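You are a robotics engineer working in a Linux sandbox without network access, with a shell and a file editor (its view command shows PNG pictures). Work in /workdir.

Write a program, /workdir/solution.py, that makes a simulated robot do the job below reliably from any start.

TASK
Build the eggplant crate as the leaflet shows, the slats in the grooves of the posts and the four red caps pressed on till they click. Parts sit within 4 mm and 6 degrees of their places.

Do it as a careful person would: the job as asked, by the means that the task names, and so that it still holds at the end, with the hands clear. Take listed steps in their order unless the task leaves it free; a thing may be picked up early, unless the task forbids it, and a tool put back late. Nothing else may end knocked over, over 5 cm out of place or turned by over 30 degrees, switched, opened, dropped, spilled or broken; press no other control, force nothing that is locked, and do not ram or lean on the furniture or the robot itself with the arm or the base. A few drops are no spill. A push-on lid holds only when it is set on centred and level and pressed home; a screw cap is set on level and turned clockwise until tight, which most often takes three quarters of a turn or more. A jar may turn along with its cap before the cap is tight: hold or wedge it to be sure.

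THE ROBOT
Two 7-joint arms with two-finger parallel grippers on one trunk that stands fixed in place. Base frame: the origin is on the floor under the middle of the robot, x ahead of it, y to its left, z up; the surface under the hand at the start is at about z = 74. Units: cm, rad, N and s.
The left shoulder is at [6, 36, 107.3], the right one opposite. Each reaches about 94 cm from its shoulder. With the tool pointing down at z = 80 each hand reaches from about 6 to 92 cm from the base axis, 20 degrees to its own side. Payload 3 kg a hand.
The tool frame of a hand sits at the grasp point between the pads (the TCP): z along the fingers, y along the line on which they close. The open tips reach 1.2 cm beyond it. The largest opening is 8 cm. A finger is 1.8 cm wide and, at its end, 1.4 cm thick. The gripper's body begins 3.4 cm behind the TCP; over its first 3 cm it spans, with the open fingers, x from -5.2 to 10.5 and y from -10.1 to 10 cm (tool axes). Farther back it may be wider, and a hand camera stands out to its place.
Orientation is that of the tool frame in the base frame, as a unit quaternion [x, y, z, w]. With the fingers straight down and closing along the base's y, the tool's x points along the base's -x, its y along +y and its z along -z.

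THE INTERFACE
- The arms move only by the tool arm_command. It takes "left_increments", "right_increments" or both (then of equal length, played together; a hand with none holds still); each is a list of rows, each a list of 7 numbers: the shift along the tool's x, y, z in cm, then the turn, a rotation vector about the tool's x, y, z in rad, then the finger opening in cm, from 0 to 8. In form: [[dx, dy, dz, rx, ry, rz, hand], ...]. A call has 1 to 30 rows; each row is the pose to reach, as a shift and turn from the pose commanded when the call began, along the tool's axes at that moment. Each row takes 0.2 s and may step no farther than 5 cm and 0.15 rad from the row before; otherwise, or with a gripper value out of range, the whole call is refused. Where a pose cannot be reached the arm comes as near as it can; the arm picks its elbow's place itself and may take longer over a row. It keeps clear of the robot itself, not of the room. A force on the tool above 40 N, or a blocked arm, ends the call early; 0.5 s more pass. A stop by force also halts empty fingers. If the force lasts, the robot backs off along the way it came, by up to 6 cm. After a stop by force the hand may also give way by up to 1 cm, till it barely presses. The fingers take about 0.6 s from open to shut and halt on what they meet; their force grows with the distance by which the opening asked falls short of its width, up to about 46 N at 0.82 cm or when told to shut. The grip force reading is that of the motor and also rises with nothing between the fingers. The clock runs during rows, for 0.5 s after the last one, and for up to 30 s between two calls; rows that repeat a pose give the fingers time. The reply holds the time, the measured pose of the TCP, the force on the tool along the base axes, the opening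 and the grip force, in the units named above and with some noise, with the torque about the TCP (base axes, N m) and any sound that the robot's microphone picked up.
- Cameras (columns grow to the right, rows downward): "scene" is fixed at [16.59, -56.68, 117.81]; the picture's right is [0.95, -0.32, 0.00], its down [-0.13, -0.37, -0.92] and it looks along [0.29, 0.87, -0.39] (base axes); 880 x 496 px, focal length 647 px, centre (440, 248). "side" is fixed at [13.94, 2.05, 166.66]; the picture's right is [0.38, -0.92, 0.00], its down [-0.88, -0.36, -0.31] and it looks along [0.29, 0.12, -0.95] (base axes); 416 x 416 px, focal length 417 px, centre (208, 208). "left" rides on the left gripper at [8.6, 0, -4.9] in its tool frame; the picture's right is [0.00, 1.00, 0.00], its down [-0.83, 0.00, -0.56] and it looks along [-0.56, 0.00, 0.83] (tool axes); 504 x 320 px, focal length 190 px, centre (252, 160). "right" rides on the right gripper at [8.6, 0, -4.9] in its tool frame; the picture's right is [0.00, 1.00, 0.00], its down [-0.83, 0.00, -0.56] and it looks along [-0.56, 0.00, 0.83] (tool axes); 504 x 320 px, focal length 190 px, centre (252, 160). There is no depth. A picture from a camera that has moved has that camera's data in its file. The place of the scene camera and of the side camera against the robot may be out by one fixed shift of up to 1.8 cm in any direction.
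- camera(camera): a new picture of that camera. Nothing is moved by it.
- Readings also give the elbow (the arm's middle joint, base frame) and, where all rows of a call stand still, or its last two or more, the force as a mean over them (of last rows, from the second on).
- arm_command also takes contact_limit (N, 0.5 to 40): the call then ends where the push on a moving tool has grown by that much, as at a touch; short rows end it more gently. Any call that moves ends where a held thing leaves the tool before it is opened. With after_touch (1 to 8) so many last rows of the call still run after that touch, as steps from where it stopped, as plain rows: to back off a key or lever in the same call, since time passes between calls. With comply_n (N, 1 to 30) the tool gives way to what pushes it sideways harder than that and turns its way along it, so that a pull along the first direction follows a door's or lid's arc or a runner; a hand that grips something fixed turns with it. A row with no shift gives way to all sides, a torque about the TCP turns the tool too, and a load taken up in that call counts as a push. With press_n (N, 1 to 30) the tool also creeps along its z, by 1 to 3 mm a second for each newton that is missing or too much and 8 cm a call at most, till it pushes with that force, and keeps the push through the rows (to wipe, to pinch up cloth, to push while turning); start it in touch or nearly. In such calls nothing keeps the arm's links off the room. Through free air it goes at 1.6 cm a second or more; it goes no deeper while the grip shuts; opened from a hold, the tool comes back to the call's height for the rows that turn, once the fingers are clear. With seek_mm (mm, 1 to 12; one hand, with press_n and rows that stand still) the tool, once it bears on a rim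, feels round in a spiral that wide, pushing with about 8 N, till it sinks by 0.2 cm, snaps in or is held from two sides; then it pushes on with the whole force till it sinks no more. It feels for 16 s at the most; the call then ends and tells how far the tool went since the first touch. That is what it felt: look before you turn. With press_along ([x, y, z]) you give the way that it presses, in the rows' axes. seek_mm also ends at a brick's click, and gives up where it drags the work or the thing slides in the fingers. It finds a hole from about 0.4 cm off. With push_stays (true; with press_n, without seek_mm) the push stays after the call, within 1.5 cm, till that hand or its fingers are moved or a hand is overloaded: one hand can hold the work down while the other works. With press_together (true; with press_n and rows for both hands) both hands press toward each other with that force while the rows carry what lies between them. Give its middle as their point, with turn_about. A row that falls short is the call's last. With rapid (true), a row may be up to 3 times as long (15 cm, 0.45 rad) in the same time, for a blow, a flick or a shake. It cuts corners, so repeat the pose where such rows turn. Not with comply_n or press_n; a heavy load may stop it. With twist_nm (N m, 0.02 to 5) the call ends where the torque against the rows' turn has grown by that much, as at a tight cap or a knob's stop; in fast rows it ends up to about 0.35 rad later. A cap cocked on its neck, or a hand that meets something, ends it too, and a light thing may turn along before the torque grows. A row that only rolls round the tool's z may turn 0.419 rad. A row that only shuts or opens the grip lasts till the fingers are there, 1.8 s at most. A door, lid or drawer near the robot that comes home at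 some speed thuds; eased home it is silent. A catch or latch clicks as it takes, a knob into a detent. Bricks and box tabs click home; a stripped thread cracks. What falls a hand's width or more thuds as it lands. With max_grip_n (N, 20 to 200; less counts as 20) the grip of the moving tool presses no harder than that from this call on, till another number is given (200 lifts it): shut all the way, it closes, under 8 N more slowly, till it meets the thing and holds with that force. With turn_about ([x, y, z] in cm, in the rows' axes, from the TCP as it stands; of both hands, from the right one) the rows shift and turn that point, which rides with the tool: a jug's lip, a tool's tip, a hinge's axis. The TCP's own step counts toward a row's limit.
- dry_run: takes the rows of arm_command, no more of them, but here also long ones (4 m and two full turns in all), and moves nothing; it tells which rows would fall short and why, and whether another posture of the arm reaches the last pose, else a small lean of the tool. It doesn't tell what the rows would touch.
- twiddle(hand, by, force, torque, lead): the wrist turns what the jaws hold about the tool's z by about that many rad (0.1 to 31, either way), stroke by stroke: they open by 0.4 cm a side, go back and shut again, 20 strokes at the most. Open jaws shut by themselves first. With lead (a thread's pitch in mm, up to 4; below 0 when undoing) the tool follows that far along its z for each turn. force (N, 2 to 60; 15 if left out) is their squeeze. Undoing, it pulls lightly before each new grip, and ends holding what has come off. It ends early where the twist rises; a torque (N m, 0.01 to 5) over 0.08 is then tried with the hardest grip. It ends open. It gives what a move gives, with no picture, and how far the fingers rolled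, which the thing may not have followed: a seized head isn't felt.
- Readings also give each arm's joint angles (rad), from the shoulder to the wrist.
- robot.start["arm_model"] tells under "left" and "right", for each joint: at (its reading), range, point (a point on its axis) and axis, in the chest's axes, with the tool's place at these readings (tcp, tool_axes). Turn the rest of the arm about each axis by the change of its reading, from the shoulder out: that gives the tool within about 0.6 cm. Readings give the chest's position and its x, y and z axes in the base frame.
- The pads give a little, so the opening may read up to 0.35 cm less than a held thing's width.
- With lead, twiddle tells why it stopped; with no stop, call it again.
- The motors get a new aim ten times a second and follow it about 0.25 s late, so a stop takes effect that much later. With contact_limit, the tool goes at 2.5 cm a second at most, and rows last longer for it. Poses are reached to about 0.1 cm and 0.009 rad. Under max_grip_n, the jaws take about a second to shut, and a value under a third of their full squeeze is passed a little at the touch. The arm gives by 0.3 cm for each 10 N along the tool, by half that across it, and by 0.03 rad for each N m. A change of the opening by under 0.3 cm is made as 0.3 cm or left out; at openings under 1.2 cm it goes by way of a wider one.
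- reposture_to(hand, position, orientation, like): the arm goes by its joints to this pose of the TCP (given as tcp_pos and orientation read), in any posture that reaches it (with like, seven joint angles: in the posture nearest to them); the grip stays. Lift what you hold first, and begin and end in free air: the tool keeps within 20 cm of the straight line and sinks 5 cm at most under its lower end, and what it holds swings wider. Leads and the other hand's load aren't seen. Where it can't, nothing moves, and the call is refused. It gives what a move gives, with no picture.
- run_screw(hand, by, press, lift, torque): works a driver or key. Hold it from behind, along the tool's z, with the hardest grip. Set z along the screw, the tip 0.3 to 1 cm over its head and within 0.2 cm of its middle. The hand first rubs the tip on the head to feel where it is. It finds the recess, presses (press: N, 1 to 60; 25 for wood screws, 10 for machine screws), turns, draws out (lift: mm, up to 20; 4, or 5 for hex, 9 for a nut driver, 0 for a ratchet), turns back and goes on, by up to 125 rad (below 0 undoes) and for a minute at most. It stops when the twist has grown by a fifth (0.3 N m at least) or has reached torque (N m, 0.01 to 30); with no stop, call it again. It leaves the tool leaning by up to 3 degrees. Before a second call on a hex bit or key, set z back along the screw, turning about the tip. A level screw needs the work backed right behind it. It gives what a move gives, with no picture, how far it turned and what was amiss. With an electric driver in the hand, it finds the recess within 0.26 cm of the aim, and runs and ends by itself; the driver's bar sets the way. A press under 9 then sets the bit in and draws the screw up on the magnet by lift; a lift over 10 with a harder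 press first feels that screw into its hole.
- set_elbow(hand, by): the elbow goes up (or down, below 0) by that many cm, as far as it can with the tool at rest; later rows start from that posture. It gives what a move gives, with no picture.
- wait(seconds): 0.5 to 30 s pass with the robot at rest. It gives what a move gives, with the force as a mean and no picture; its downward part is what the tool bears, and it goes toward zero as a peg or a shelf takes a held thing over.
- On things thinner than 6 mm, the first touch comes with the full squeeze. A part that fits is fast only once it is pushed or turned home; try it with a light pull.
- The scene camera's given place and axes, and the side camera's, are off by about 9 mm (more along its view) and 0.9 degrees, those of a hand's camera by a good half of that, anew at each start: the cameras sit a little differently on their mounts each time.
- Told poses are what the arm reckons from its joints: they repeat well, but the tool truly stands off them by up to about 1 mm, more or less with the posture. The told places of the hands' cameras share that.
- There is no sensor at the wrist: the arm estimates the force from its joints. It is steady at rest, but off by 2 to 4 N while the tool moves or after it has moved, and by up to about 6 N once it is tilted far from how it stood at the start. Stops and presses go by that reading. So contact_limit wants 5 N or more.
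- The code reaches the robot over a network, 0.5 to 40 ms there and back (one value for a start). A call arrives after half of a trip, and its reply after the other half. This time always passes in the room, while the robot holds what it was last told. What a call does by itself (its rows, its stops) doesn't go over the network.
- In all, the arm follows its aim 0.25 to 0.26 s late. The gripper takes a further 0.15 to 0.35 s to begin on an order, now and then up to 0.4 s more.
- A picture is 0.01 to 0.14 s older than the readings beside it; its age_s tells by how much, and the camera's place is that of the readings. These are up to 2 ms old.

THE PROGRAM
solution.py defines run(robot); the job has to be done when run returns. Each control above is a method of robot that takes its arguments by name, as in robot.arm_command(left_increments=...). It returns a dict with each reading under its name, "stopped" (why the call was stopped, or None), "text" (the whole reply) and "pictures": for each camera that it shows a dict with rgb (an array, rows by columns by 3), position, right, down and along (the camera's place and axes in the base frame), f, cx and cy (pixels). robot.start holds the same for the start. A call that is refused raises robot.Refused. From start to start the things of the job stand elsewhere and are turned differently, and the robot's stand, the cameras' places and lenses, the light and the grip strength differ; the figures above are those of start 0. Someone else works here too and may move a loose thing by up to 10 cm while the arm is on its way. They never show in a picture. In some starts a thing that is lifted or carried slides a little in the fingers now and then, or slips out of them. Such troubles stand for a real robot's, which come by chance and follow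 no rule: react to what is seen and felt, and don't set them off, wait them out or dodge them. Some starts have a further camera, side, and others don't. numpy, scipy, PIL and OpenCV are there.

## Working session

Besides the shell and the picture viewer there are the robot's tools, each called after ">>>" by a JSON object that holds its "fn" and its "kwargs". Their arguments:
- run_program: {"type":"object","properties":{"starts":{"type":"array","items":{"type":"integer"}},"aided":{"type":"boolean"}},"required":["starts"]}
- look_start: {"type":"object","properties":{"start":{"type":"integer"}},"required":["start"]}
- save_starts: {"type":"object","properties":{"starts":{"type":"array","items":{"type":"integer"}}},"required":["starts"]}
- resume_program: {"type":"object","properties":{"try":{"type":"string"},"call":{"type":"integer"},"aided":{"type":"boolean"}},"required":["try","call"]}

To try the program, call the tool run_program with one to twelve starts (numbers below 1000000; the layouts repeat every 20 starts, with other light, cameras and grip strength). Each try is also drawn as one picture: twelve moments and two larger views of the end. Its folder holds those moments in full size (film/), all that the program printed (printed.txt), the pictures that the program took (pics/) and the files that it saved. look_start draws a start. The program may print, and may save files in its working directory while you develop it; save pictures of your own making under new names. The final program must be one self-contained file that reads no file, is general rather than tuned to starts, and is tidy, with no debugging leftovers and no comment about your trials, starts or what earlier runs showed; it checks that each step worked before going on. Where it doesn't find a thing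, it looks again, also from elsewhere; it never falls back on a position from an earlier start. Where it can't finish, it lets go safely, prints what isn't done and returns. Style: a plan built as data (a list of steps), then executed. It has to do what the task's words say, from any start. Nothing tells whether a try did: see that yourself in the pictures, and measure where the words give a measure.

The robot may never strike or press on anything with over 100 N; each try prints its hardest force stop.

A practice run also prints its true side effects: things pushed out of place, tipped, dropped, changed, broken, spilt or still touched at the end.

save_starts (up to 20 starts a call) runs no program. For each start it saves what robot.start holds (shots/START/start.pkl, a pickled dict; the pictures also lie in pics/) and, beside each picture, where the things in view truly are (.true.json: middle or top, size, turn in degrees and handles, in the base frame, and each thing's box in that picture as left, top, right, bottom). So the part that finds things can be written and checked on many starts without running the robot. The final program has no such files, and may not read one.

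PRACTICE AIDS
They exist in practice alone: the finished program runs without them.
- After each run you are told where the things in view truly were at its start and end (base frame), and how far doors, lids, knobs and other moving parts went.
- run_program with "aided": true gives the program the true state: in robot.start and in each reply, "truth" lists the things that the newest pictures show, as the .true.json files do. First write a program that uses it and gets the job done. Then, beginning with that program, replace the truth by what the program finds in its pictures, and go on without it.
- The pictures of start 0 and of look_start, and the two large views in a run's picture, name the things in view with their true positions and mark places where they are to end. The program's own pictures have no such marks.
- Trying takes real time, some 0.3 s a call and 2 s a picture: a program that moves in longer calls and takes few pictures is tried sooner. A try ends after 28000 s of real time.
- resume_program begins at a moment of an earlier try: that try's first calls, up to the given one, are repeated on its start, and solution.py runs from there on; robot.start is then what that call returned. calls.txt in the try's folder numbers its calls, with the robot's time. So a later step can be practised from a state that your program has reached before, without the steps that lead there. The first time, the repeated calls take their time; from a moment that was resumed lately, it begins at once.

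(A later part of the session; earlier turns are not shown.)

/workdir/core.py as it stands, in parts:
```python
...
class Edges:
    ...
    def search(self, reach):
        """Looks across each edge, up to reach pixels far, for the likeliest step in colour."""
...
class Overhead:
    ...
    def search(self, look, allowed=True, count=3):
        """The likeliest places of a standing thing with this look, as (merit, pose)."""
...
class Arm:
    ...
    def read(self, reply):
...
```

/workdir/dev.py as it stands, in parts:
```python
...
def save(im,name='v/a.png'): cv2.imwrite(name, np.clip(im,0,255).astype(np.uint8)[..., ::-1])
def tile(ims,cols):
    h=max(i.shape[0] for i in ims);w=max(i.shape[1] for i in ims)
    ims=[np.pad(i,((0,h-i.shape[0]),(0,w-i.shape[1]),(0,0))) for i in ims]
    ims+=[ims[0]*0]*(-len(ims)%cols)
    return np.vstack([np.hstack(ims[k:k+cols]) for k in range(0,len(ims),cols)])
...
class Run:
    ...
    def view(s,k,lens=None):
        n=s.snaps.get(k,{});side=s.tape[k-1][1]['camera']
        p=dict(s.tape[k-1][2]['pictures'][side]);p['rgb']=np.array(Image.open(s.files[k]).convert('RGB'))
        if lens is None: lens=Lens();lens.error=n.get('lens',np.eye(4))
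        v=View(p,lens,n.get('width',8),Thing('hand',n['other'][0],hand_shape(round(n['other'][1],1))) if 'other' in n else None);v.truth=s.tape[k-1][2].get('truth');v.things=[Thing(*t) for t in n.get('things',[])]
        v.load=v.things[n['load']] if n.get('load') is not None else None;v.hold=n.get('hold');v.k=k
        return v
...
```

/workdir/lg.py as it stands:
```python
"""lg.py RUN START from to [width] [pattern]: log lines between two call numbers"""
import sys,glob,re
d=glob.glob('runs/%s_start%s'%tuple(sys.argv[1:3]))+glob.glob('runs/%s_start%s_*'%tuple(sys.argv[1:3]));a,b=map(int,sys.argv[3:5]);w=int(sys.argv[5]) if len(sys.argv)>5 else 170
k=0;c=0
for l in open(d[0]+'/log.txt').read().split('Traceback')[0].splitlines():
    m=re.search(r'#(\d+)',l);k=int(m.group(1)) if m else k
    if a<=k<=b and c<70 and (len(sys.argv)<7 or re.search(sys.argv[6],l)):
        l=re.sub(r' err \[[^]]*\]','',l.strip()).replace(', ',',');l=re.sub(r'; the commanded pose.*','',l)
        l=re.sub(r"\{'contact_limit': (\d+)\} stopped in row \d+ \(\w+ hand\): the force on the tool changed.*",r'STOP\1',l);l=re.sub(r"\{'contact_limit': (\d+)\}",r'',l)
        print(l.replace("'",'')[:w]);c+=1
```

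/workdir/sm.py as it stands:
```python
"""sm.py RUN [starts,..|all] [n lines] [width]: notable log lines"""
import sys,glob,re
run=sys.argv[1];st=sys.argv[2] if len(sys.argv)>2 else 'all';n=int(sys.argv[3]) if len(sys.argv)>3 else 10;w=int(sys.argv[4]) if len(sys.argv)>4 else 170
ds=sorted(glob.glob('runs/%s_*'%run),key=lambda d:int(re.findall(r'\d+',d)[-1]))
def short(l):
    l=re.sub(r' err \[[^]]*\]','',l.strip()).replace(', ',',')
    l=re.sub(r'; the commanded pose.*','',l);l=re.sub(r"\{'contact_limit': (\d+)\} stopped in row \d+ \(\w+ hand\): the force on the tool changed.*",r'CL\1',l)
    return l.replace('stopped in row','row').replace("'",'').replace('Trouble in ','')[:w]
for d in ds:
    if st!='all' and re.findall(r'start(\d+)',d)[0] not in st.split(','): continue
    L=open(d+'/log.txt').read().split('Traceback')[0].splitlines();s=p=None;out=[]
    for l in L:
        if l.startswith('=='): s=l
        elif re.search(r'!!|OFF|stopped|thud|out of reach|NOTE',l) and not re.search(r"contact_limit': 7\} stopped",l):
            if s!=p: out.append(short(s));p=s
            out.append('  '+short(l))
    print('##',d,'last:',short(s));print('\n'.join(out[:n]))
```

```bash
cd /workdir && python lg.py 020 3 127 236 210 '#1[23][0-9] |#22[0-9] |#23[0-9] |NOTE|!!' 2>&1 | head -60; ls runs/020_start3/pics | awk -F_ '$1>=140 && $1<=235' | grep png | tr '\n' ' '
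```

```text
fit #127 floor 4 v1 (58.26 21.36 73.98|-87.0 -0.1 -0.0) d [-0.00 -0.00 -0.00|0.0 0.0 -0.0] sup 0.89 1025 lens [-0.23 0.02 -0.28|-0.6 -0.1 -0.2]
== fit_part (long slat,-1,0) #127 t 360
#128 r (42.00 -41.99 106.01|50.0 -10.0 0.2) w 8.0 F [-0.88,-0.77,-0.65] ey -66
#130 l (64.90 12.24 90.09|-177.3 4.9 -0.2) w 1.9 F [-1.34,-1.32,-0.37] ey 37
#134 l (53.45 41.28 83.33|22.8 14.9 0.7) w 1.9 F [-0.27,-0.44,-2.16] ey 37
fit #135 long rack 5 v1 (51.35 46.00 74.01|-157.1 -0.0 -0.0) d [0.03 -0.01 0.02|-0.0 -0.0 0.0] sup 0.95 2183
#136 l (53.25 41.36 78.30|23.3 14.6 1.0) w 1.9 F [0.52,-0.68,-1.17] ey 37 
#137 l (53.35 41.33 78.32|23.3 14.5 1.0) w 0.7 F [0.65,-0.62,-1.26] ey 37
#138 l (53.28 41.37 80.73|23.3 14.6 1.0) w 0.7 F [0.09,-0.74,-1.74] ey 37
NOTE drop long slat 0.97
!! Trouble in fit_part the long slat slipped out of the fingers
#222 l (52.62 11.22 90.96|-120.0 10.3 -0.3) w 8.0 F [-0.61,-1.32,-1.0] ey 28
NOTE stock: missing [] astray [(cap,[34.3,25.1,75.1],12),(long slat,[52.1,21.4,79.7],174),(post,[51.6,31.0,80.0],5),(post,[52.6,11.1,80.0],5)]
== fit_part (post,-1,-1) #223 t 692
NOTE   choose 3.3 rack w2.4   post (52.58 11.48 75.96|3.0 0.1 5.3) at [53,11,83,-87,10,1] put [45,14,83,-49,3,3] open 3.7 2.8s
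#225 l (52.57 10.75 87.81|-87.1 10.3 -0.1) w 3.7 F [0.34,0.0,-0.48] ey 26
#227 l (52.59 10.94 83.01|-87.1 9.6 0.1) w 3.7 F [-0.02,-0.19,0.04] ey 24 
#228 l (52.59 10.94 83.02|-87.1 9.6 0.1) w 2.38 F [-0.04,-0.2,0.18] ey 24
#229 l (52.59 10.90 85.46|-87.1 9.6 0.1) w 2.38 F [0.84,-0.87,-3.38] ey 25
#231 l (44.87 13.87 85.73|-49.9 5.2 0.5) w 2.38 F [1.42,-2.08,-1.32] ey 29  heard: thud,thud
#233 r (34.38 1.29 92.15|49.7 -34.6 0.5) w 8.0 F [-2.81,0.25,-1.44] ey -40
truth #234 OFF crate floor [43.0,25.6,76.8] d[-15.3,4.3,1.2] tilt 9; OFF corner post [54.4,22.8,80.1] d[2.8,-8.2,0.1] tilt 9; LOAD d[0.3,-0.06,0.06] tilt 5/0.8; OFF corner post [32.2,30.2,82.4] d[-19.4,-0.8,2.4
fit #234 post rack 1 v1 (43.67 21.68 74.00|11.0 -0.1 -0.1) d [0.09 -0.12 0.00|0.0 0.0 0.5] sup 0.17 428
!! Trouble in fit_part the post rack is not where it was
== recover #234 t 738
#235 l (44.91 13.92 88.66|-49.6 4.4 0.1) w 2.4 F [0.02,-0.32,-0.9] ey 30
#236 r (41.99 -42.00 106.04|50.0 -9.9 0.3) w 8.0 F [-0.56,-1.36,-1.83] ey -63
144_left.png 145_right.png 150_left.png 151_right.png 160_left.png 171_left.png 174_left.png 177_left.png 180_left.png 184_left.png 188_left.png 191_left.png 200_left.png 203_left.png 207_left.png 217_left.png 220_left.png 224_left.png 227_left.png 230_left.png 233_left.png 
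```

```bash
cd /workdir && cat dev.py | head -80; cat parts/b_kit.py | sed -n 1,141p
```

```text
from core import *
import pickle,glob,time
def overlay(view, things, zoom=3, crop=None, scenery=None):
    im = cv2.resize(view.rgb, None, fx=zoom, fy=zoom, interpolation=cv2.INTER_CUBIC).clip(0, 255).astype(np.uint8)
    for t in things:
        e=Edges(view,t,scenery or things)
        for p, oo in zip(e.pixels, e.outline):
            u = ((p + 0.5) * zoom - 0.5) * 16
            cv2.circle(im, (int(u[0]), int(u[1])), 10, (255, 0, 255) if oo else (0, 255, 255), -1, cv2.LINE_AA, 4)
    if crop is not None:
        x0,y0,x1,y1=[int(c*zoom) for c in crop]; im=im[max(y0,0):y1,max(x0,0):x1]
    return im
def save(im,name='v/a.png'): cv2.imwrite(name, np.clip(im,0,255).astype(np.uint8)[..., ::-1])
def tile(ims,cols):
    h=max(i.shape[0] for i in ims);w=max(i.shape[1] for i in ims)
    ims=[np.pad(i,((0,h-i.shape[0]),(0,w-i.shape[1]),(0,0))) for i in ims]
    ims+=[ims[0]*0]*(-len(ims)%cols)
    return np.vstack([np.hstack(ims[k:k+cols]) for k in range(0,len(ims),cols)])
def edge_report(views,things,scenery,minn=15,key=None):
    acc={}
    for v in views:
      for t in things:
        m=Edges(v,t,scenery).search(3)
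        if len(m.index)<3: continue
        M=inv(v.pose)@t.pose;p=t.shape.points[m.index];q=apply(M,p);n=m.normals
        b=(v.focal/q[:,2:]*np.c_[n,-(n*q[:,:2]).sum(1)/q[:,2]])@M[:3,:3]
        for e in np.unique(t.shape.edge[m.index]):
            s=t.shape.edge[m.index]==e
            A=acc.setdefault((t.kind,e),[t.shape,[],[],[]]);A[1].append(b[s]);A[2].append(m.offset[s]);A[3].append(m.weight[s])
    for (kind,e),(sh,b,r,w) in acc.items():
        b,r,w=np.vstack(b),np.concatenate(r),np.concatenate(w)
        if w.sum()<minn: continue
        x=np.zeros(3)
        for c in (2,1,0.6,0.6,0.6):
            ww=w/(1+((r-b@x)/c)**2)**2
            H=b.T@(b*ww[:,None]);x=np.linalg.solve(H+np.eye(3)*30,b.T@(ww*r))
        sd=np.sqrt(np.diag(np.linalg.inv(H+np.eye(3)*30)))
        P=sh.points[sh.edge==e];mid=P.mean(0);ax=np.argmax(abs(sh.tangents[sh.edge==e][0]))
        if key and not key(mid,ax,x): continue
        print(kind,' '.join('%s=%.2f%+.2f%s'%('xyz'[a],mid[a],x[a],'?' if sd[a]>0.03 else '') if a!=ax else '(%.1f)'%mid[a] for a in range(3)),'n',int(w.sum()))

import json
from PIL import Image
import os
class Run:
    def __init__(s,d):
        s.d=d=(glob.glob('runs/'+d)+glob.glob('runs/'+d+'*'))[0];s.start,s.tape=pickle.load(open(d+'/tape.pkl','rb'))
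        s.snaps=pickle.load(open(d+'/snaps.pkl','rb')) if os.path.exists(d+'/snaps.pkl') else {}
        files=sorted((f for f in glob.glob(d+'/pics/*.png') if not os.path.basename(f).startswith('000_')),key=lambda f:int(os.path.basename(f).split('_')[0]))
        s.calls=[k+1 for k,t in enumerate(s.tape) if t[0]=='camera'];s.files=dict(zip(s.calls,files[-len(s.calls):]))
    def view(s,k,lens=None):
        n=s.snaps.get(k,{});side=s.tape[k-1][1]['camera']
        p=dict(s.tape[k-1][2]['pictures'][side]);p['rgb']=np.array(Image.open(s.files[k]).convert('RGB'))
        if lens is None: lens=Lens();lens.error=n.get('lens',np.eye(4))
        v=View(p,lens,n.get('width',8),Thing('hand',n['other'][0],hand_shape(round(n['other'][1],1))) if 'other' in n else None);v.truth=s.tape[k-1][2].get('truth');v.things=[Thing(*t) for t in n.get('things',[])]
        v.load=v.things[n['load']] if n.get('load') is not None else None;v.hold=n.get('hold');v.k=k
        return v
def P(T):
    return '(%.2f %.2f %.2f|%.1f %.1f %.1f)'%(*T[:3,3],*Rotation.from_matrix(T[:3,:3]).as_euler('ZYX',degrees=True))
def D(T):
    d=untwist(T);return '[%.2f %.2f %.2f|%.1f %.1f %.1f]'%(*d[:3],*np.degrees(d[3:]))
class _Rob:
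    def __init__(s,start): s.start=start
def state(run,step):
    import core
    f=glob.glob('runs/%s/state_%02d_*'%(run,step))[0]
    class U(pickle.Unpickler):
        def persistent_load(s,p): return getattr(core,p[1]) if p[0]=='c' else SHAPES[p[1]] if p[0]=='s' else None
    return U(open(f,'rb')).load()
def stock(run,call):
    import core
    f='runs/%s/stock_call%d.pkl'%(run,call)
    class U(pickle.Unpickler):
        def persistent_load(s,p): return getattr(core,p[1]) if p[0]=='c' else SHAPES[p[1]] if p[0]=='s' else None
    return U(open(f,'rb')).load()
def show(j,r):
    if not r.part: return 'NONE'
    return ' '.join(map(str,('%.1f'%r.cost,r.seat.name,r.seat.cost,'w%.1f'%r.grip.width,'firm' if r.grip.firm else 'rough',np.round(coordinates(r.part.pose@r.grip.approach)).astype(int).tolist(),np.round(coordinates(j.seat_pose(r.seat)@r.twirl@r.grip.tool)).astype(int).tolist())))


# ------------------------------------------------------------------ the kit and the hand

TABLE = 74.0
TABLE_AREA = (20, -26), (95, 70)
WORK_WIDTH = 73.0                       # from the wall to just past the tape line
DECK = 1.8                              # top of the crate's floor
CORNER = (9.5, 6.2)                     # the sockets, from the floor's middle
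POST_HEIGHT, TENON, SLAT_HEIGHT, DIVIDER_HEIGHT, CAP_HEIGHT, CAP_DEPTH = 9.7, 1.5, 4.4, 8.2, 1.55, 0.8
LONG, SHORT = 17.8, 11.2
RACK_BED, RACK_PITCH = 0.8, 3.4


def floor_shape(socket=0.73):
    x, y = CORNER
    pieces = [box(-8.1, 8.1, -2.2, 2.2, 0, DECK)]
    for a in SIGNS:
        pieces += [box(a * 8.1, a * 10.9, socket - y, y - socket, 0, DECK), box(-8.1, 8.1, a * 3.0, a * 7.4, 0, DECK),
                   box(a * 0.5, a * 1.23, -4.95, 4.95, DECK, 3.2)]
        for b in SIGNS:
            beside = b * (y - socket), b * (y + socket), 0, DECK
            pieces += [box(a * 8.1, a * 10.9, b * (y + socket), b * 7.6, 0, DECK),
                       box(a * 8.1, a * (x - socket), *beside), box(a * (x + socket), a * 10.9, *beside)]
    return Shape(pieces)


def post_shape(groove=0.4, tenon=0.665, bevel=0.12):
    """Origin in the middle of the shoulder; the grooves face +x and +y."""
    def lip(x0, x1, y0, y1):
        return loft((0, x0, x1, y0, y1), (POST_HEIGHT - 0.28, x0, x1, y0, y1),
                    (POST_HEIGHT, x0 + bevel, x1 - bevel, y0 + bevel, y1 - bevel))
    tip = tenon - bevel
    return Shape([box(-1.2, 0.5, -1.2, 0.5, 0, POST_HEIGHT),
                  lip(0.38, 1.2, -1.2, -groove), lip(-1.2, -groove, 0.38, 1.2), lip(groove, 1.2, groove, 1.2),
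                  loft((0, -tenon, tenon, -tenon, tenon), (0.3 - TENON, -tenon, tenon, -tenon, tenon), (-TENON, -tip, tip, -tip, tip))])


def board(x0, x1, height, bevel=0.08):
    whole, slim = (x0, x1, -0.35, 0.35), (x0 + bevel, x1 - bevel, bevel - 0.35, 0.35 - bevel)
    return loft((0, *slim), (0.3, *whole), (height - 0.3, *whole), (height, *slim))


def slat_shape(length):
    """Origin in the middle of the foot, x along the slat."""
    end = length / 2
    return Shape([box(1.6 - end, end - 1.6, -0.35, 0.35, 0.5, SLAT_HEIGHT - 0.5),
                  board(-end, 1.6 - end, SLAT_HEIGHT), board(end - 1.6, end, SLAT_HEIGHT)])


def cap_shape(outer=1.53, inner=1.25):
    """Origin in the middle of the socket's rim."""
    walls = [box(a * inner, a * outer, -outer, outer, 0, CAP_DEPTH) for a in SIGNS]
    walls += [box(-inner, inner, a * inner, a * outer, 0, CAP_DEPTH) for a in SIGNS]
    return Shape([box(-outer, outer, -outer, outer, CAP_DEPTH, CAP_HEIGHT), *walls], 0.15)


def rack_slots(count):
    return [RACK_PITCH * ((count - 1) / 2 - k) for k in range(count)]


def rack_shape(length, count):
    end, side = length / 2, RACK_PITCH * count / 2 - 0.1
    cuts = [side] + [y + d for y in rack_slots(count) for d in (0.5, -0.5)] + [-side]
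    return Shape([box(-end - 0.35, end + 0.35, -side, side, 0, 0.62)] +
                 [box(a * (end - 1.3), a * (end - 0.3), y0, y1, 0.62, 2.07) for a in SIGNS for y0, y1 in zip(cuts[::2], cuts[1::2])])


SHAPES = {
    'floor': floor_shape(),
    'post': post_shape(),
    'long slat': slat_shape(LONG),
    'short slat': slat_shape(SHORT),
    'divider': Shape([board(-5.67, 5.67, DIVIDER_HEIGHT, 0.06)]),
    'cap': cap_shape(),
    'post rack': Shape([box(-2.3, 2.3, -10.8, 10.8, 0, 1.95), box(-8.05, -2.3, -10.8, 10.8, 0, 0.4)]),
    'long rack': rack_shape(LONG, 4),
    'short rack': rack_shape(SHORT, 5),
    'leaflet': Shape([apply(shift(z=0.55) @ turn('y', 30), box(0, 0.15, -20.9, 20.9, 0, 30.3))], 0.5),
}

# The parts: how many there are, and what they look like.
KIT = {'long slat': (4, 'wood'), 'post': (4, 'wood'), 'short slat': (4, 'wood'), 'divider': (1, 'green'), 'cap': (4, 'red')}
QUARTERS = (0, 90, 180, 270)


def turns_of(kind, yaws, flips=(0,)):
    """Turns of a part about its middle."""
    middle = shift(*SHAPES[kind].middle)
    return [middle @ turn('z', yaw) @ turn('x', flip) @ inv(middle) for flip in flips for yaw in yaws]


# The turns that leave a part the same, and those that leave it nearly the same to look at.
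ALIKE = {'post': [np.eye(4)], 'cap': turns_of('cap', QUARTERS),
         **{kind: turns_of(kind, (0, 180), (0, 180)) for kind in ('long slat', 'short slat', 'divider')}}
MISTAKABLE = {'post': [shift(z=z) @ T for z in (0, -1.5, 1.5) for T in turns_of('post', QUARTERS, (0, 180))],
              'cap': turns_of('cap', (0, 90), QUARTERS),
              **{kind: [shift(x, 0, z) for x in (0, -1.5, 1.5) for z in (0, -0.5, 0.5)] for kind in ('long slat', 'short slat', 'divider')}}

# What each rack holds when it is full, and where.
RACKS = {
    'long rack': [('long slat', shift(0, y, RACK_BED)) for y in rack_slots(4)],
    'short rack': [(kind, shift(0, y, RACK_BED)) for kind, y in zip(['short slat'] * 4 + ['divider'], rack_slots(5))],
    'post rack': [('post', shift(0, y, 1.95)) for y in (8.1, 2.7, -2.7, -8.1)],
}

# The hand camera on its mount, in the tool frame.
MOUNT = frame(np.array([(0, 1, 0), (-0.8268, 0, -0.5625), (-0.5625, 0, 0.8268)]).T, (8.6, 0, -4.9))

HAND_BODY = [
    loft((-3.4, -1.7, 1.7, -9.4, 9.4), (-4.5, -2.0, 2.0, -10.3, 10.1), (-9.0, -3.2, 3.2, -10.3, 10.2), (-12.5, -3.2, 3.2, -9.5, 10.2)),
    box(-5.25, -2.0, -1.7, 1.7, -8.2, -4.5),                                            # box on its back
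    np.array([(x, y, z) for x, z in ((9.25, -4.8), (11.1, -7.2), (9.2, -8.6), (7.4, -6.1)) for y in (-1.25, 1.25)]),    # camera
    np.array([(x, y, z) for x, z in ((2.5, -9.0), (8.0, -6.7), (8.4, -7.7), (2.9, -10.0)) for y in (-0.5, 0.5)]),       # its stalk
    box(-6.0, 5.0, -9.3, 5.0, -16.0, -10.7), box(-6.0, 6.0, -6.0, 6.0, -27.0, -16.0),   # wrist
]


def finger_pieces(opening):
    half = opening / 2
    return [piece * (1, side, 1) for side in SIGNS for piece in (
        box(-0.9, 0.9, half, half + 1.4, -0.7, 1.2),
        loft((-0.6, -0.95, 0.95, half + 0.5, half + 1.45), (-2.3, -1.05, 1.05, half + 0.3, half + 2.55),
             (-3.5, -1.05, 1.05, half + 0.3, half + 2.55)))]


@lru_cache(maxsize=None)
def finger_shape(opening):
    return Shape(finger_pieces(opening), 1.0)


def pad_shape():
    """The dark pads of the open fingers as the hand's camera sees them, without their rounded inner edges."""
    shape = Shape([loft((-0.55, -0.9, 0.9, 4 * side, 4.87 * side), (0.96, -0.9, 0.9, 4 * side, 4.96 * side)) for side in SIGNS], 0.15)
    shape.step = shape.step * (abs(shape.points[:, 1]) > 4.25)
    return shape


@lru_cache(maxsize=None)
def hand_shape(opening):
    return Shape(HAND_BODY + finger_pieces(opening), 3.0)
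```

```bash
cd /workdir && python -c "
from dev import *
R=Run('020_start3')
ks=[k for k in R.calls if 140<k<235]
print(ks)
ims=[cv2.resize(R.view(k).rgb,None,fx=1.5,fy=1.5) for k in (ks[0],ks[1],ks[-3],ks[-2])]
save(tile(ims,2))
" 2>&1 | tail -3
```

```text
[144, 147, 150, 153, 156, 160, 163, 171, 174, 177, 187, 190, 193, 196, 199, 202, 205, 208, 211, 214, 217, 220, 223, 226, 234]
```

View /workdir/v/a.png

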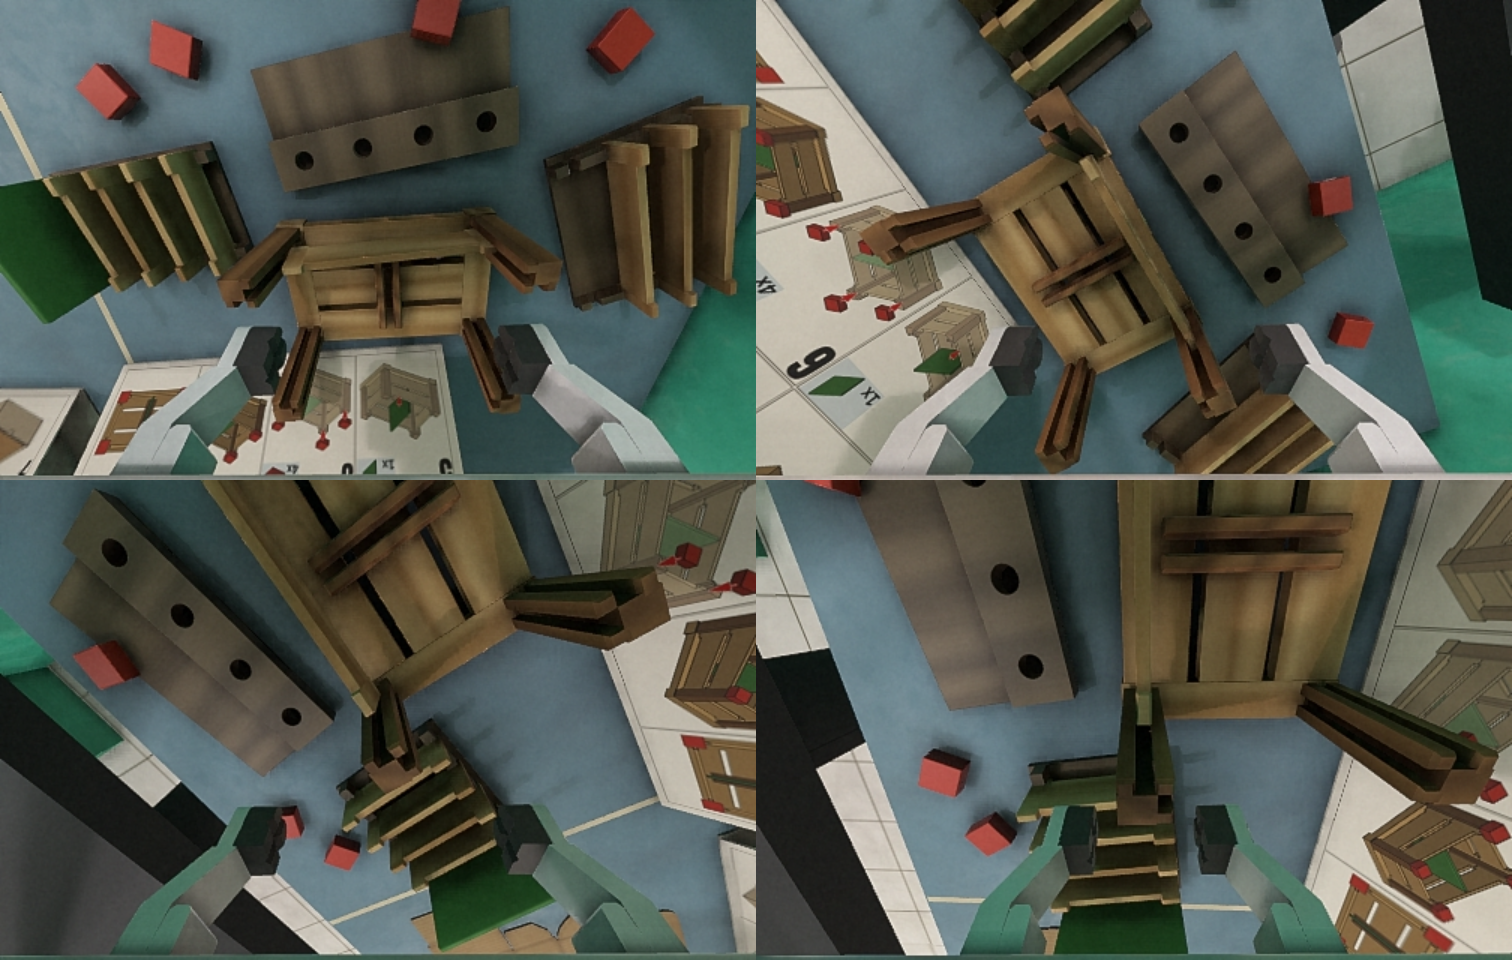

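```bash
cd /workdir && python sm.py 020 46 40 220 2>&1 | head -40; python sm.py 020 4 30 220 2>&1 | head -30
```

```text
## runs/020_start46 last: == clear_hands #1095 t 1878
== fit_part (post,-1,1) #66 t 250
  NOTE drop post 0.06
  !! fit_part the post slipped out of the fingers
== take_stock #75 t 261
  truth #79 OFF corner post [37.2,7.7,80.1] d[-1.5,-1.3,-3.0] tilt 0
  NOTE stock: missing [post] astray [(cap,[29.0,14.7,75.0],14)]
== fit_part (post,1,1) #235 t 493
  !! fit_part no post can be brought to its place
== take_stock #235 t 493
  NOTE stock: missing [post] astray [(cap,[29.0,14.7,75.1],14)]
== fit_part (post,1,1) #329 t 698
  !! fit_part no post can be brought to its place
== take_stock #329 t 698
  NOTE stock: missing [post] astray [(cap,[29.0,14.7,75.1],14)]
== fit_part (post,1,1) #439 t 880
  !! fit_part no post can be brought to its place
== take_stock #439 t 880
  NOTE stock: missing [post] astray [(cap,[29.0,14.7,75.1],14)]
== fit_part (post,1,1) #561 t 1064
  !! fit_part no post can be brought to its place
== take_stock #561 t 1064
  NOTE stock: missing [post] astray [(cap,[29.0,14.8,75.1],14)]
== fit_part (post,1,1) #649 t 1212
  !! fit_part no post can be brought to its place
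== take_stock #649 t 1212
  NOTE stock: missing [post] astray [(cap,[29.0,14.7,75.0],14)]
== fit_part (post,1,1) #755 t 1384
  !! fit_part no post can be brought to its place
== take_stock #755 t 1384
  NOTE stock: missing [post] astray [(cap,[29.0,14.7,75.1],14)]
== fit_part (post,1,1) #873 t 1539
  !! fit_part no post can be brought to its place
== take_stock #873 t 1539
  NOTE stock: missing [post] astray [(cap,[29.0,14.7,75.0],14)]
== fit_part (post,1,1) #966 t 1681
  !! fit_part no post can be brought to its place
== take_stock #966 t 1681
  NOTE stock: missing [post] astray [(cap,[29.0,14.7,75.0],14)]
== fit_part (post,1,1) #1095 t 1878
## runs/020_start4 last: == clear_hands #516 t 1309
== fit_part (post,1,1) #98 t 315
  #113 l (45.10 24.01 86.82|-2.2 10.6 -0.2) w 2.34 F [0.3,-1.2,-1.0] ey 34 CL9
== fit_part (long slat,1,0) #150 t 441
  NOTE drop long slat 0.30
  !! fit_part the long slat slipped out of the fingers
== take_stock #159 t 455
  truth #163 OFF long slat [46.5,31.1,77.3] d[-5.2,-4.1,0.3] tilt 7
  NOTE stock: missing [] astray [(long slat,[46.4,31.2,77.3],7)]
== fit_part (long slat,1,0) #190 t 513
  NOTE   choose 4.3 (long slat,1,0) w0.7   long slat (46.16 31.23 75.11|150.8 -7.0 2.0) at [42,33,80,-29,10,18] put [45,20,80,-92,13,0] open 2.0 3.8s
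== fit_part (short slat,1,1) #331 t 843
  truth #344 OFF crate floor [50.5,20.1,75.6] d[-0.4,5.7,-0.0] tilt 0; OFF corner post [42.6,28.2,80.0] d[-2.4,4.1,0.1] tilt 0; OFF corner post [46.1,9.6,80.0] d[1.8,4.5,0.1] tilt 0; OFF corner post [54.8,30.6,80.0] d[-2.6
  !! fit_part the floor is not where it was
== recover #344 t 914
  #354 l (57.05 -5.14 79.80|-5.7 10.3 0.2) w 0.55 F [-2.81,-0.49,6.68] ey 21 CL9
== take_stock #358 t 954
  NOTE stock: missing [] astray []
== fit_part (cap,-1,1) #442 t 1117
  #460 l (46.10 9.67 87.28|-78.5 27.4 0.2) w 3.02 F [1.3,-3.4,0.8] ey 31 CL9
== fit_part (cap,1,-1) #466 t 1211
  #488 l (54.66 30.61 86.55|10.6 12.5 -0.3) w 3.02 F [-1.43,-2.61,6.22] ey 37 CL9
```

```bash
cd /workdir && python lg.py 020 4 331 346 230 2>&1 | head -30; echo; python lg.py 020 46 74 130 200 'best post|truth|NOTE' 2>&1 | head -30; cat parts/d_search.py
```

```text
fit #331 floor 11 v1 (50.87 14.39 74.03|88.0 0.1 -0.1) d [-0.00 -0.00 -0.00|0.0 -0.0 0.0] sup 0.90 1053 lens [0.15 0.31 -1.15|-0.1 -0.7 -0.1]
best short slat (50.47 4.84 80.28|-2.0 -0.1 -0.7) d [-0.06 -0.05 0.04|-0.7 0.0 -0.3] 0.85
best short slat (50.52 4.88 80.24|177.9 0.1 0.1) d [0.01 0.02 0.00|0.1 0.0 -0.4] 0.87
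== fit_part (short slat,1,1) #331 t 843
choose 3.0 (short slat,1,1) w0.7   short slat (53.01 -14.93 74.75|-6.1 0.1 0.3) at [56,-15,78,-6,1,10] put [54,24,84,-2,0,10] open 1.9 0.3s
#332 r (42.00 -41.99 106.03|49.9 -10.3 0.1) w 8.0 F [0.53,2.46,-1.09] ey -66
#334 l (56.05 -15.24 83.23|-5.9 10.4 0.4) w 1.9 F [0.26,-0.56,-0.01] ey 17
fit #335 short rack 3 v1 (53.39 -11.48 73.95|-6.1 -0.0 -0.0) d [-0.01 0.11 0.00|-0.0 -0.0 0.1] sup 0.86 1915
best short slat (53.07 -14.79 74.75|-6.4 0.0 0.7) d [0.05 0.04 0.00|0.4 -0.0 -0.4] 0.86
#336 l (56.09 -15.23 78.20|-6.3 9.8 0.6) w 1.9 F [-0.69,-1.53,0.82] ey 16 
#337 l (56.09 -15.23 78.20|-6.3 9.9 0.6) w 0.7 F [-0.83,-1.01,0.92] ey 16
#338 l (56.09 -15.17 80.64|-6.3 9.9 0.6) w 0.55 F [-0.77,-0.73,0.1] ey 16
#341 l (54.23 23.88 90.15|-2.1 9.8 -0.2) w 0.55 F [1.92,-3.19,0.03] ey 33
#343 r (48.42 7.90 98.32|79.9 -35.1 0.1) w 8.0 F [-0.37,0.34,-0.52] ey -48
truth #344 OFF crate floor [50.5,20.1,75.6] d[-0.4,5.7,-0.0] tilt 0; OFF corner post [42.6,28.2,80.0] d[-2.4,4.1,0.1] tilt 0; OFF corner post [46.1,9.6,80.0] d[1.8,4.5,0.1] tilt 0; OFF corner post [54.8,30.6,80.0] d[-2.6,6.9,0.1] 
fit #344 floor 12 v1 (51.02 14.12 74.03|88.3 0.1 -0.1) d [-0.27 -0.15 -0.00|0.0 0.0 0.3] sup 0.28 3084
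best floor (51.12 14.04 74.03|88.7 0.1 -0.1) d [-0.08 -0.11 0.00|-0.0 -0.0 0.3] 0.28
best floor (51.45 12.46 74.03|88.5 0.1 -0.1) d [-1.57 -0.37 0.00|0.0 0.0 -0.2] 0.31
best floor (50.96 19.23 74.02|97.0 0.1 -0.1) d [6.76 0.67 -0.00|0.0 -0.0 8.5] 0.37
!! Trouble in fit_part the floor is not where it was
== recover #344 t 914
#345 l (54.20 23.88 93.09|-2.1 9.8 -0.2) w 0.55 F [0.29,-0.95,-1.49] ey 33
#346 r (42.00 -42.03 106.01|49.9 -10.0 0.0) w 8.0 F [0.9,1.0,-1.16] ey -66

truth #79 OFF corner post [37.2,7.7,80.1] d[-1.5,-1.3,-3.0] tilt 0
best post rack (37.55 15.82 73.95|-2.6 -0.1 -0.0) d [0.00 -0.04 -0.00|-0.0 0.0 0.1] 0.88
best post (37.83 23.89 75.89|-92.3 -0.2 -0.1) d [0.01 -0.04 -0.00|-0.2 -0.0 -0.0] 0.88
best post (37.59 18.50 75.91|-2.7 0.1 -0.2) d [-0.04 -0.01 0.02|-0.1 0.2 -0.2] 0.90
best post (45.99 23.40 75.82|-83.7 -0.0 -0.0) d [-0.01 -0.01 0.05|0.1 0.0 0.2] 0.85
best post (38.79 9.00 79.01|176.3 0.6 -0.3) d [-0.10 -0.02 -0.04|-0.4 0.4 -1.8] 0.33
best post (37.11 7.76 85.55|-93.9 -0.1 -179.9) d [-0.02 0.07 -0.06|0.3 0.2 3.9] 0.72
best post (37.12 7.74 75.89|176.7 0.0 0.1) d [-0.00 0.00 9.66|127.9 126.6 -0.0] 0.91
best post (37.11 7.73 85.58|-93.5 0.2 -179.8) d [-0.07 -0.06 0.16|0.4 -0.2 93.5] 0.76
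best post (37.13 7.73 75.92|176.7 0.1 0.0) d [0.03 0.02 9.66|-127.6 -126.9 0.4] 0.95
best post (73.79 3.27 75.47|37.2 -12.0 -65.8) d [-13.56 16.07 19.80|51.4 138.2 -52.9] 0.47


# ------------------------------------------------------------------ finding loose parts

class Edgels:
    """The edges in a view that border on a material and that the scenery doesn't account for."""

    def __init__(self, view, scenery, material):
        self.view = view
        dx, dy = (cv2.Sobel(100 * np.log(view.soft + 20), cv2.CV_32F, k, 1 - k).astype(np.int16) for k in (1, 0))
        hands = sum(view.mask(hand) for hand in view.hands)
        wanted = cv2.dilate(colours(view)[material], np.ones((5, 5))) > 0.6 + cv2.dilate(hands, np.ones((9, 9)))
        y, x = np.nonzero(wanted & (cv2.Canny(dx, dy, 28, 45, L2gradient=True) > 0))
        slopes = np.stack([dx[y, x], dy[y, x]], axis=2).astype(float)
        pixels, normals = np.c_[x, y].astype(float), unit(slopes[np.arange(len(x)), np.linalg.norm(slopes, axis=2).argmax(1)])
        loose = view.shows(pixels)
        for thing in scenery:
            edges = Edges(view, thing, scenery)
            if len(edges.index):
                near = cKDTree(edges.pixels).query(pixels, 4)[1].clip(0, len(edges.index) - 1)
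                way, across = pixels[:, None] - edges.pixels[near], edges.normals[near]
                same = (abs((way * across).sum(2)) < 1.5) & (abs((normals[:, None] * across).sum(2)) > 0.85)
                loose &= ~(same & (np.linalg.norm(way, axis=2) < 2 + edges.length[near])).any(1)
        self.pixels, normals = pixels[loose], normals[loose]
        self.planes = unit(np.c_[normals, -(normals * (self.pixels - view.centre)).sum(1) / view.focal]) @ view.pose[:3, :3].T
        numbers = np.full(wanted.shape, -1)
        numbers[y[loose], x[loose]] = np.arange(loose.sum())
        gap, nearest = distance_transform_edt(numbers < 0, return_indices=True)
        self.closeness, self.nearest = np.exp(-0.5 * gap ** 2), numbers[tuple(nearest)]

    def meet(self, points):
        """How near each point is seen to an edge, from 0 to 1, and the normal of the plane through that edge and the eye."""
        x, y = np.moveaxis(self.view.project(points).clip(0, self.view.limit).round().astype(int), -1, 0)
        return self.closeness[y, x], self.planes[self.nearest[y, x]]


def edge_cloud(views, scenery, material):
    """Points on unknown edges that several views agree on, and the way that the edge runs at each."""
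    seen = [edgels for edgels in (Edgels(view, scenery, material) for view in views) if len(edgels.pixels)]
    heights, cloud = TABLE + np.arange(0, 15, 0.1)[:, None], [np.zeros((0, 6))]
    for edgels in seen:
        points = edgels.view.on_level(edgels.pixels[::1 + len(edgels.pixels) // 1500, None], heights)
        votes = sum(other.meet(points)[0] for other in seen)
        likely = votes > 3.2
        scatter = sum(w[:, None, None] * n[:, None] * n[..., None] for w, n in (other.meet(points[likely]) for other in seen))
        spread, axes = np.linalg.eigh(scatter)
        votes[likely] -= 12 * spread[:, 0] + 2 * (spread[:, 1] < 0.15)
        tangents = np.zeros_like(points)
        tangents[likely] = axes[..., 0]
        best = np.arange(len(points)), votes.argmax(1)
        cloud.append(np.c_[points[best], tangents[best]][votes[best] > 3.2])
    cloud = np.vstack(cloud)
    leaflet = [thing for thing in scenery if thing.kind == 'leaflet']
    cloud = cloud[(depth_in(scenery, cloud[:, :3]) < -0.22) & ((depth_in(leaflet, cloud[:, :3]) < -0.7) | (cloud[:, 2] < TABLE + 0.8))]
    cloud = cloud[(cloud[:, :2] > TABLE_AREA[0]).all(1) & (cloud[:, :2] < TABLE_AREA[1]).all(1)]
    return cloud[np.unique(np.round(cloud[:, :3] / 0.25), axis=0, return_index=True)[1]]


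def depth_in(things, points):
    """How deep each point lies in the things or in the table; below 0 outside them."""
    return np.max([TABLE - points[:, 2], *(thing.shape.depth(apply(inv(thing.pose), points)) for thing in things)], axis=0)


@lru_cache(maxsize=None)
def edge_field(kind):
    """Over a grid round the shape: its corner, and the nearest edge's tangent, scaled by how near that is."""
    shape = SHAPES[kind]
    corner = shape.corners.min(0) - 0.6
    grid = np.moveaxis(np.mgrid[tuple(slice(a, b, 0.1) for a, b in zip(corner, shape.corners.max(0) + 0.7))], 0, -1)
    nearest = cKDTree(shape.points).query(grid)[1]
    tangents = shape.tangents[nearest]
    way = grid - shape.points[nearest]
    gap = np.linalg.norm(way - tangents * (way * tangents).sum(-1, keepdims=True).clip(-0.15, 0.15), axis=-1, keepdims=True)
    return corner, tangents * np.exp(-0.5 * (gap / 0.18) ** 2)


def poses_along(cloud, kind, scenery, count=10):
    """The poses of a part that lay its edges through the most points of the cloud."""
    shape, (corner, field) = SHAPES[kind], edge_field(kind)
    lengths = np.bincount(shape.edge, shape.step)[shape.edge]
    anchors = np.flatnonzero(lengths > 0.6 * lengths.max())[::2]
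    rolls = Rotation.from_euler('z', np.arange(0, 360, 15)[:, None], degrees=True).as_matrix()
    turns = (axes_along(shape.tangents[anchors])[:, None] @ rolls).reshape(-1, 3, 3)
    origins = shape.points[anchors].repeat(len(rolls), 0)
    unused, found = np.ones(len(cloud), bool), []
    for _ in range(min(len(cloud), 12)):
        way = cloud[None, :, :3] - cloud[:, None, :3]
        in_line = (np.linalg.norm(np.cross(way, cloud[:, None, 3:]), axis=2) < 0.2 + 0.04 * np.linalg.norm(way, axis=2)) & unused
        in_line &= (abs(cloud[:, 3:] @ cloud[:, 3:].T) > 0.97) & (np.linalg.norm(way, axis=2) < shape.radius)
        run = in_line[in_line.sum(1).argmax()]
        if run.sum() < 4:
            break
        unused &= ~run
        middle = cloud[run, :3].mean(0)
        near = cloud[np.linalg.norm(cloud[:, :3] - middle, axis=1) < 2 * shape.radius]
        near = near[::1 + len(near) // 250]
        axes = axes_along(np.linalg.svd(cloud[run, :3] - middle)[2][:1])[0]
        for sense in (axes, axes * (1, -1, -1)):
            back = turns @ sense.T
            cells = np.round(((near[:, :3] - middle) @ back.transpose(0, 2, 1) + origins[:, None] - corner) / 0.1).astype(int)
            tangents = field[tuple(np.moveaxis(cells.clip(0, np.subtract(field.shape[:3], 1)), -1, 0))]
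            merit = (((near[:, 3:] @ back.transpose(0, 2, 1)) * tangents).sum(2) ** 2).sum(1)
            found += [(merit[k], shift(*middle) @ inv(frame(back[k], origins[k]))) for k in np.argsort(-merit)[:15]]
    poses = []
    for _, pose in sorted(found, key=lambda result: -result[0]):
        corners = apply(pose, shape.corners)
        new = all(cKDTree(apply(other, shape.corners)).query(corners)[0].max() > 0.6 for other in poses)
        if new and len(poses) < count and depth_in(scenery, apply(pose, shape.points[::4])).max() < 0.5:
            poses.append(pose)
    return poses


def axes_along(directions):
    """For each direction, axes whose z runs that way."""
    x = unit(np.cross(directions, np.eye(3)[abs(directions).argmin(1)]))
    return np.stack([x, np.cross(directions, x), directions], axis=2)
```

```bash
cd /workdir && python lg.py 020 4 344 356 330 'truth|best short|#35' 2>&1 | head -20; python -c "
from dev import *
R=Run('020_start4')
for k in range(336,343):
    n,kw,r=R.tape[k-1];print(k,n,len(kw.get('left_increments',[])),r['clock'],r['left_tcp_pos'],r['left_grip_width'],r['left_ft_force'],[l for l in r['text'].splitlines() if 'heard' in l or 'stopped' in l])
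ks=[k for k in R.calls if 334<k<353]
print(ks)
ims=[cv2.resize(R.view(k).rgb,None,fx=1.3,fy=1.3) for k in ks[:4]]
save(tile(ims,2))
" 2>&1 | tail -9
```

```text
truth #344 OFF crate floor [50.5,20.1,75.6] d[-0.4,5.7,-0.0] tilt 0; OFF corner post [42.6,28.2,80.0] d[-2.4,4.1,0.1] tilt 0; OFF corner post [46.1,9.6,80.0] d[1.8,4.5,0.1] tilt 0; OFF corner post [54.8,30.6,80.0] d[-2.6,6.9,0.1] tilt 0; OFF corner post [58.3,11.9,80.0] d[1.6,7.2,0.0] tilt 0; OFF long slat [56.5,21.3,78.0] d[-0.
#350 r (47.44 -16.38 87.78|60.1 -35.2 -0.3) w 8.0 F [1.04,0.78,-0.53] ey -66
truth #351 LOAD d[-0.57,-0.04,1.5] tilt 2/0.2
fit #351 short rack 2 v1 (53.42 -11.55 73.95|-6.0 -0.0 -0.0) d [0.04 -0.06 0.00|0.0 -0.0 0.1] sup 0.74 1528
fit #352 short rack 2 v1 (53.42 -11.55 73.95|-6.0 -0.0 -0.0) d [-0.00 0.00 -0.00|-0.0 -0.0 -0.0] sup 0.85 905 lens [-0.27 0.21 -1.16|-0.2 -0.1 0.2]
best short slat (54.14 -4.76 77.25|-5.7 0.1 0.0) d [0.04 -0.03 -0.03|0.0 -0.1 0.1] 0.40
best short slat (54.35 -4.79 75.95|-5.7 -0.6 0.0) d [0.26 -0.03 -1.33|0.0 -0.8 0.1] 0.75
best short slat (54.34 -4.79 75.94|-5.7 -0.5 0.0) d [0.21 -0.01 -1.31|-0.0 -0.6 0.0] 0.75
#353 l (56.99 -4.98 81.04|-6.4 10.6 -0.2) w 0.55 F [-0.34,-1.55,-0.42] ey 22
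#354 l (57.05 -5.14 79.80|-5.7 10.3 0.2) w 0.55 F [-2.81,-0.49,6.68] ey 21 STOP9
#355 l (57.05 -5.14 79.80|-5.7 10.3 0.2) w 1.75 F [0.21,-1.47,0.83] ey 21
#356 l (57.04 -5.13 85.79|-5.7 10.3 0.2) w 1.75 F [-0.03,-1.65,-0.74] ey 22
Traceback (most recent call last):
  File "<string>", line 5, in <module>
    n,kw,r=R.tape[k-1];print(k,n,len(kw.get('left_increments',[])),r['clock'],r['left_tcp_pos'],r['left_grip_width'],r['left_ft_force'],[l for l in r['text'].splitlines() if 'heard' in l or 'stopped' in l])
                                                                   ~^^^^^^^^^
KeyError: 'clock'
336 arm_command 13 670.7 [56.09, -15.23, 78.2] 1.9 [-0.9, -0.9, 0.9] []
337 arm_command 5 672.6 [56.09, -15.23, 78.2] 0.7 [-0.8, -0.9, 0.9] []
338 arm_command 7 674.5 [56.09, -15.17, 80.64] 0.55 [-0.8, -0.7, 0.2] []
```

View /workdir/v/a.png

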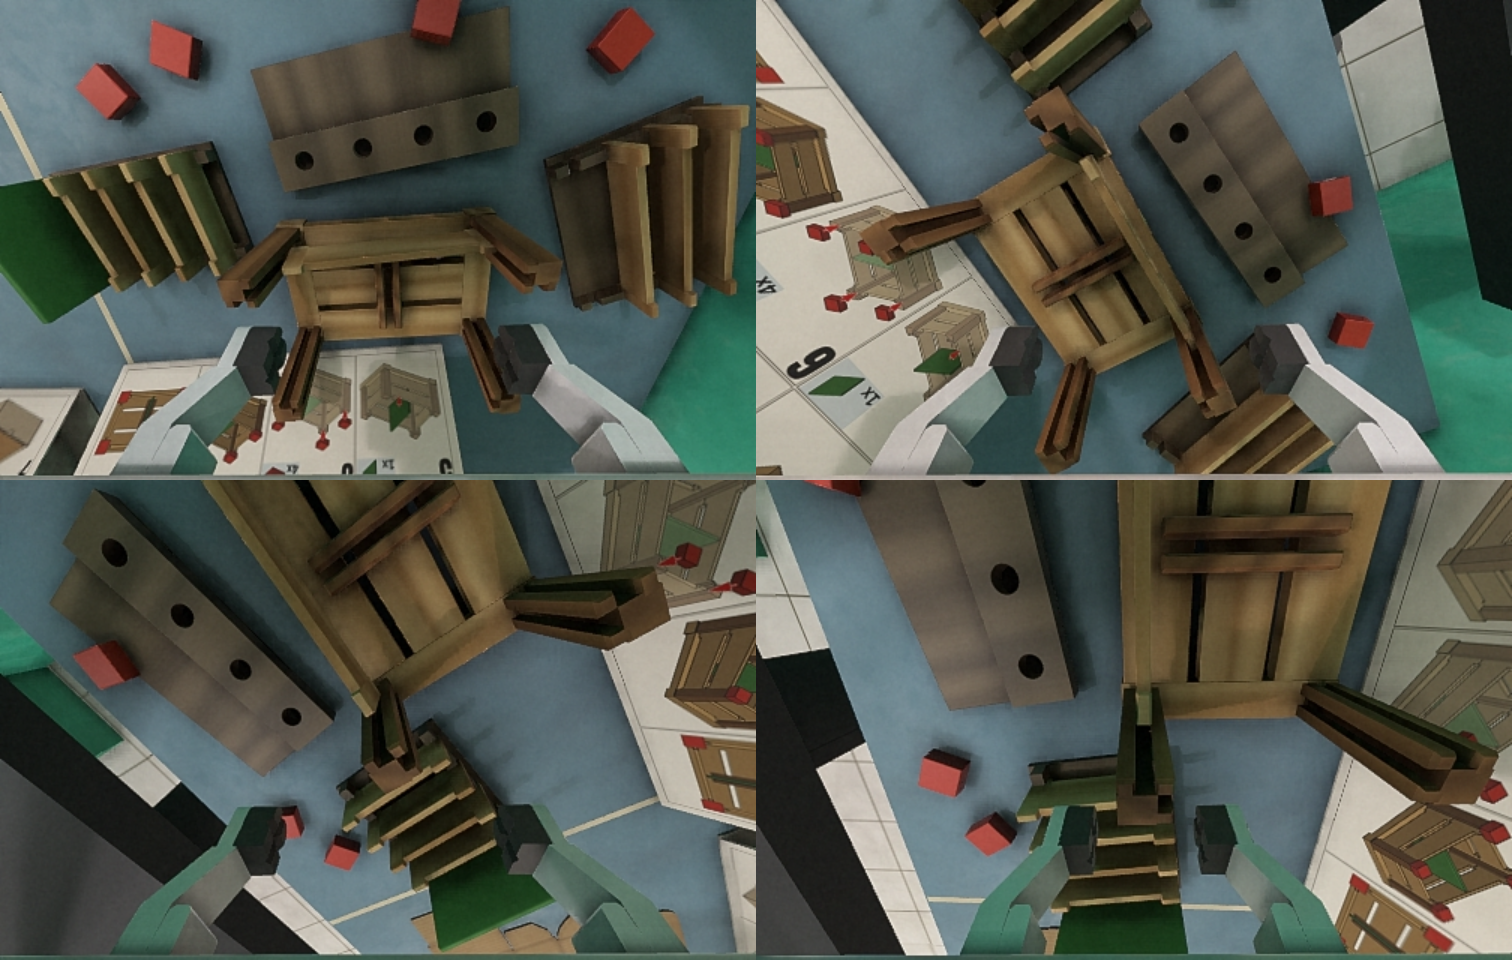

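```bash
cd /workdir && cat > t45.py <<'E'
import glob,re,numpy as np
rows=[]
for f in sorted(glob.glob('runs/0[12]*_start*/log.txt')):
    L=open(f).read().splitlines();kind=None;w0=None;fresh=False;ws=[]
    for l in L:
        m=re.search(r'choose [\d.]+ .* (post|long slat|short slat|divider|cap) \(',l)
        if m: kind=m.group(1);fresh=True;ws=[];note='NOTE' in l
        m=re.search(r'#\d+ l .* w ([\d.]+)',l)
        if m: ws.append(float(m.group(1)))
        m=re.search(r'truth #(\d+).*LOAD d\[([^\]]*)\] tilt (\S+)/(\S+)',l)
        if m and fresh:
            d=[float(x) for x in m.group(2).split(',')];fresh=False
            rows.append((f.split('/')[1],int(m.group(1)),kind,d,m.group(3),m.group(4).strip(';'),ws[-4:],note))
print(len(rows))
for r in rows:
    if np.linalg.norm(r[3])>0.55 and not r[-1]: print(r)
E
python t45.py | cut -c1-160 | head -70
```

```text
343
('020_start13', 583, 'cap', [0.27, 0.02, 0.56], '0', '0.4', [4.93, 3.06, 3.01, 3.01], False)
('020_start2', 96, 'post', [-0.02, -0.08, 1.46], '0', '0.2', [4.0, 2.39, 2.34, 2.34], False)
('020_start4', 110, 'post', [-0.32, -0.04, 1.04], '0', '0.1', [4.01, 2.39, 2.34, 2.34], False)
('020_start4', 344, 'short slat', [-0.55, -0.14, 1.43], '3', '0.2', [1.9, 0.7, 0.55, 0.55], False)
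('020_start46', 228, 'post', [9.58, 4.58, 5.03], '0', '0.2', [4.0, 2.4, 2.4, 2.4], False)
('020_start51', 53, 'post', [-0.09, 0.04, 1.27], '0', '0.2', [3.99, 2.4, 2.34, 2.34], False)
```

```bash
cd /workdir && cat > t45.py <<'E'
import glob,re,numpy as np
n=0
for f in sorted(glob.glob('runs/0[012]*_start*/log.txt')):
    L=open(f).read().splitlines();fresh=False;ws=[]
    for l in L:
        m=re.search(r'#\d+ l .* w ([\d.]+)',l)
        if m:
            w=float(m.group(1))
            if ws and w<ws[-1]-0.8: fresh=True;ws=[]
            ws.append(w)
        m=re.search(r'truth #(\d+).*LOAD d\[([^\]]*)\] tilt (\S+)/([\d.]+)',l)
        if m and fresh:
            d=[float(x) for x in m.group(2).split(',')];fresh=False;n+=1
            if 0.55<np.linalg.norm(d)<4 or abs(ws[0]-ws[-1])>0.03: print(f.split('/')[1],m.group(1),d,m.group(3),m.group(4),ws[:4])
print(n)
E
python t45.py | cut -c1-130 | tail -60
```

```text
012_start7 207 [0.52, 0.03, 0.75] 1 0.4 [0.62, 0.62, 0.62]
013_start8 106 [0.01, 0.03, 0.04] 0 0.3 [0.72, 0.72, 0.68]
013_start9 108 [0.0, -0.02, 0.05] 1 0.1 [0.69, 0.69, 0.63]
015_start12 107 [-0.1, 0.07, -0.01] 1 0.2 [0.65, 0.65, 0.62]
020_start13 583 [0.27, 0.02, 0.56] 0 0.4 [3.06, 3.01, 3.01]
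020_start2 96 [-0.02, -0.08, 1.46] 0 0.2 [2.39, 2.34, 2.34]
020_start4 110 [-0.32, -0.04, 1.04] 0 0.1 [2.39, 2.34, 2.34]
020_start4 344 [-0.55, -0.14, 1.43] 3 0.2 [0.7, 0.55, 0.55]
020_start51 53 [-0.09, 0.04, 1.27] 0 0.2 [2.4, 2.34, 2.34]
571
```

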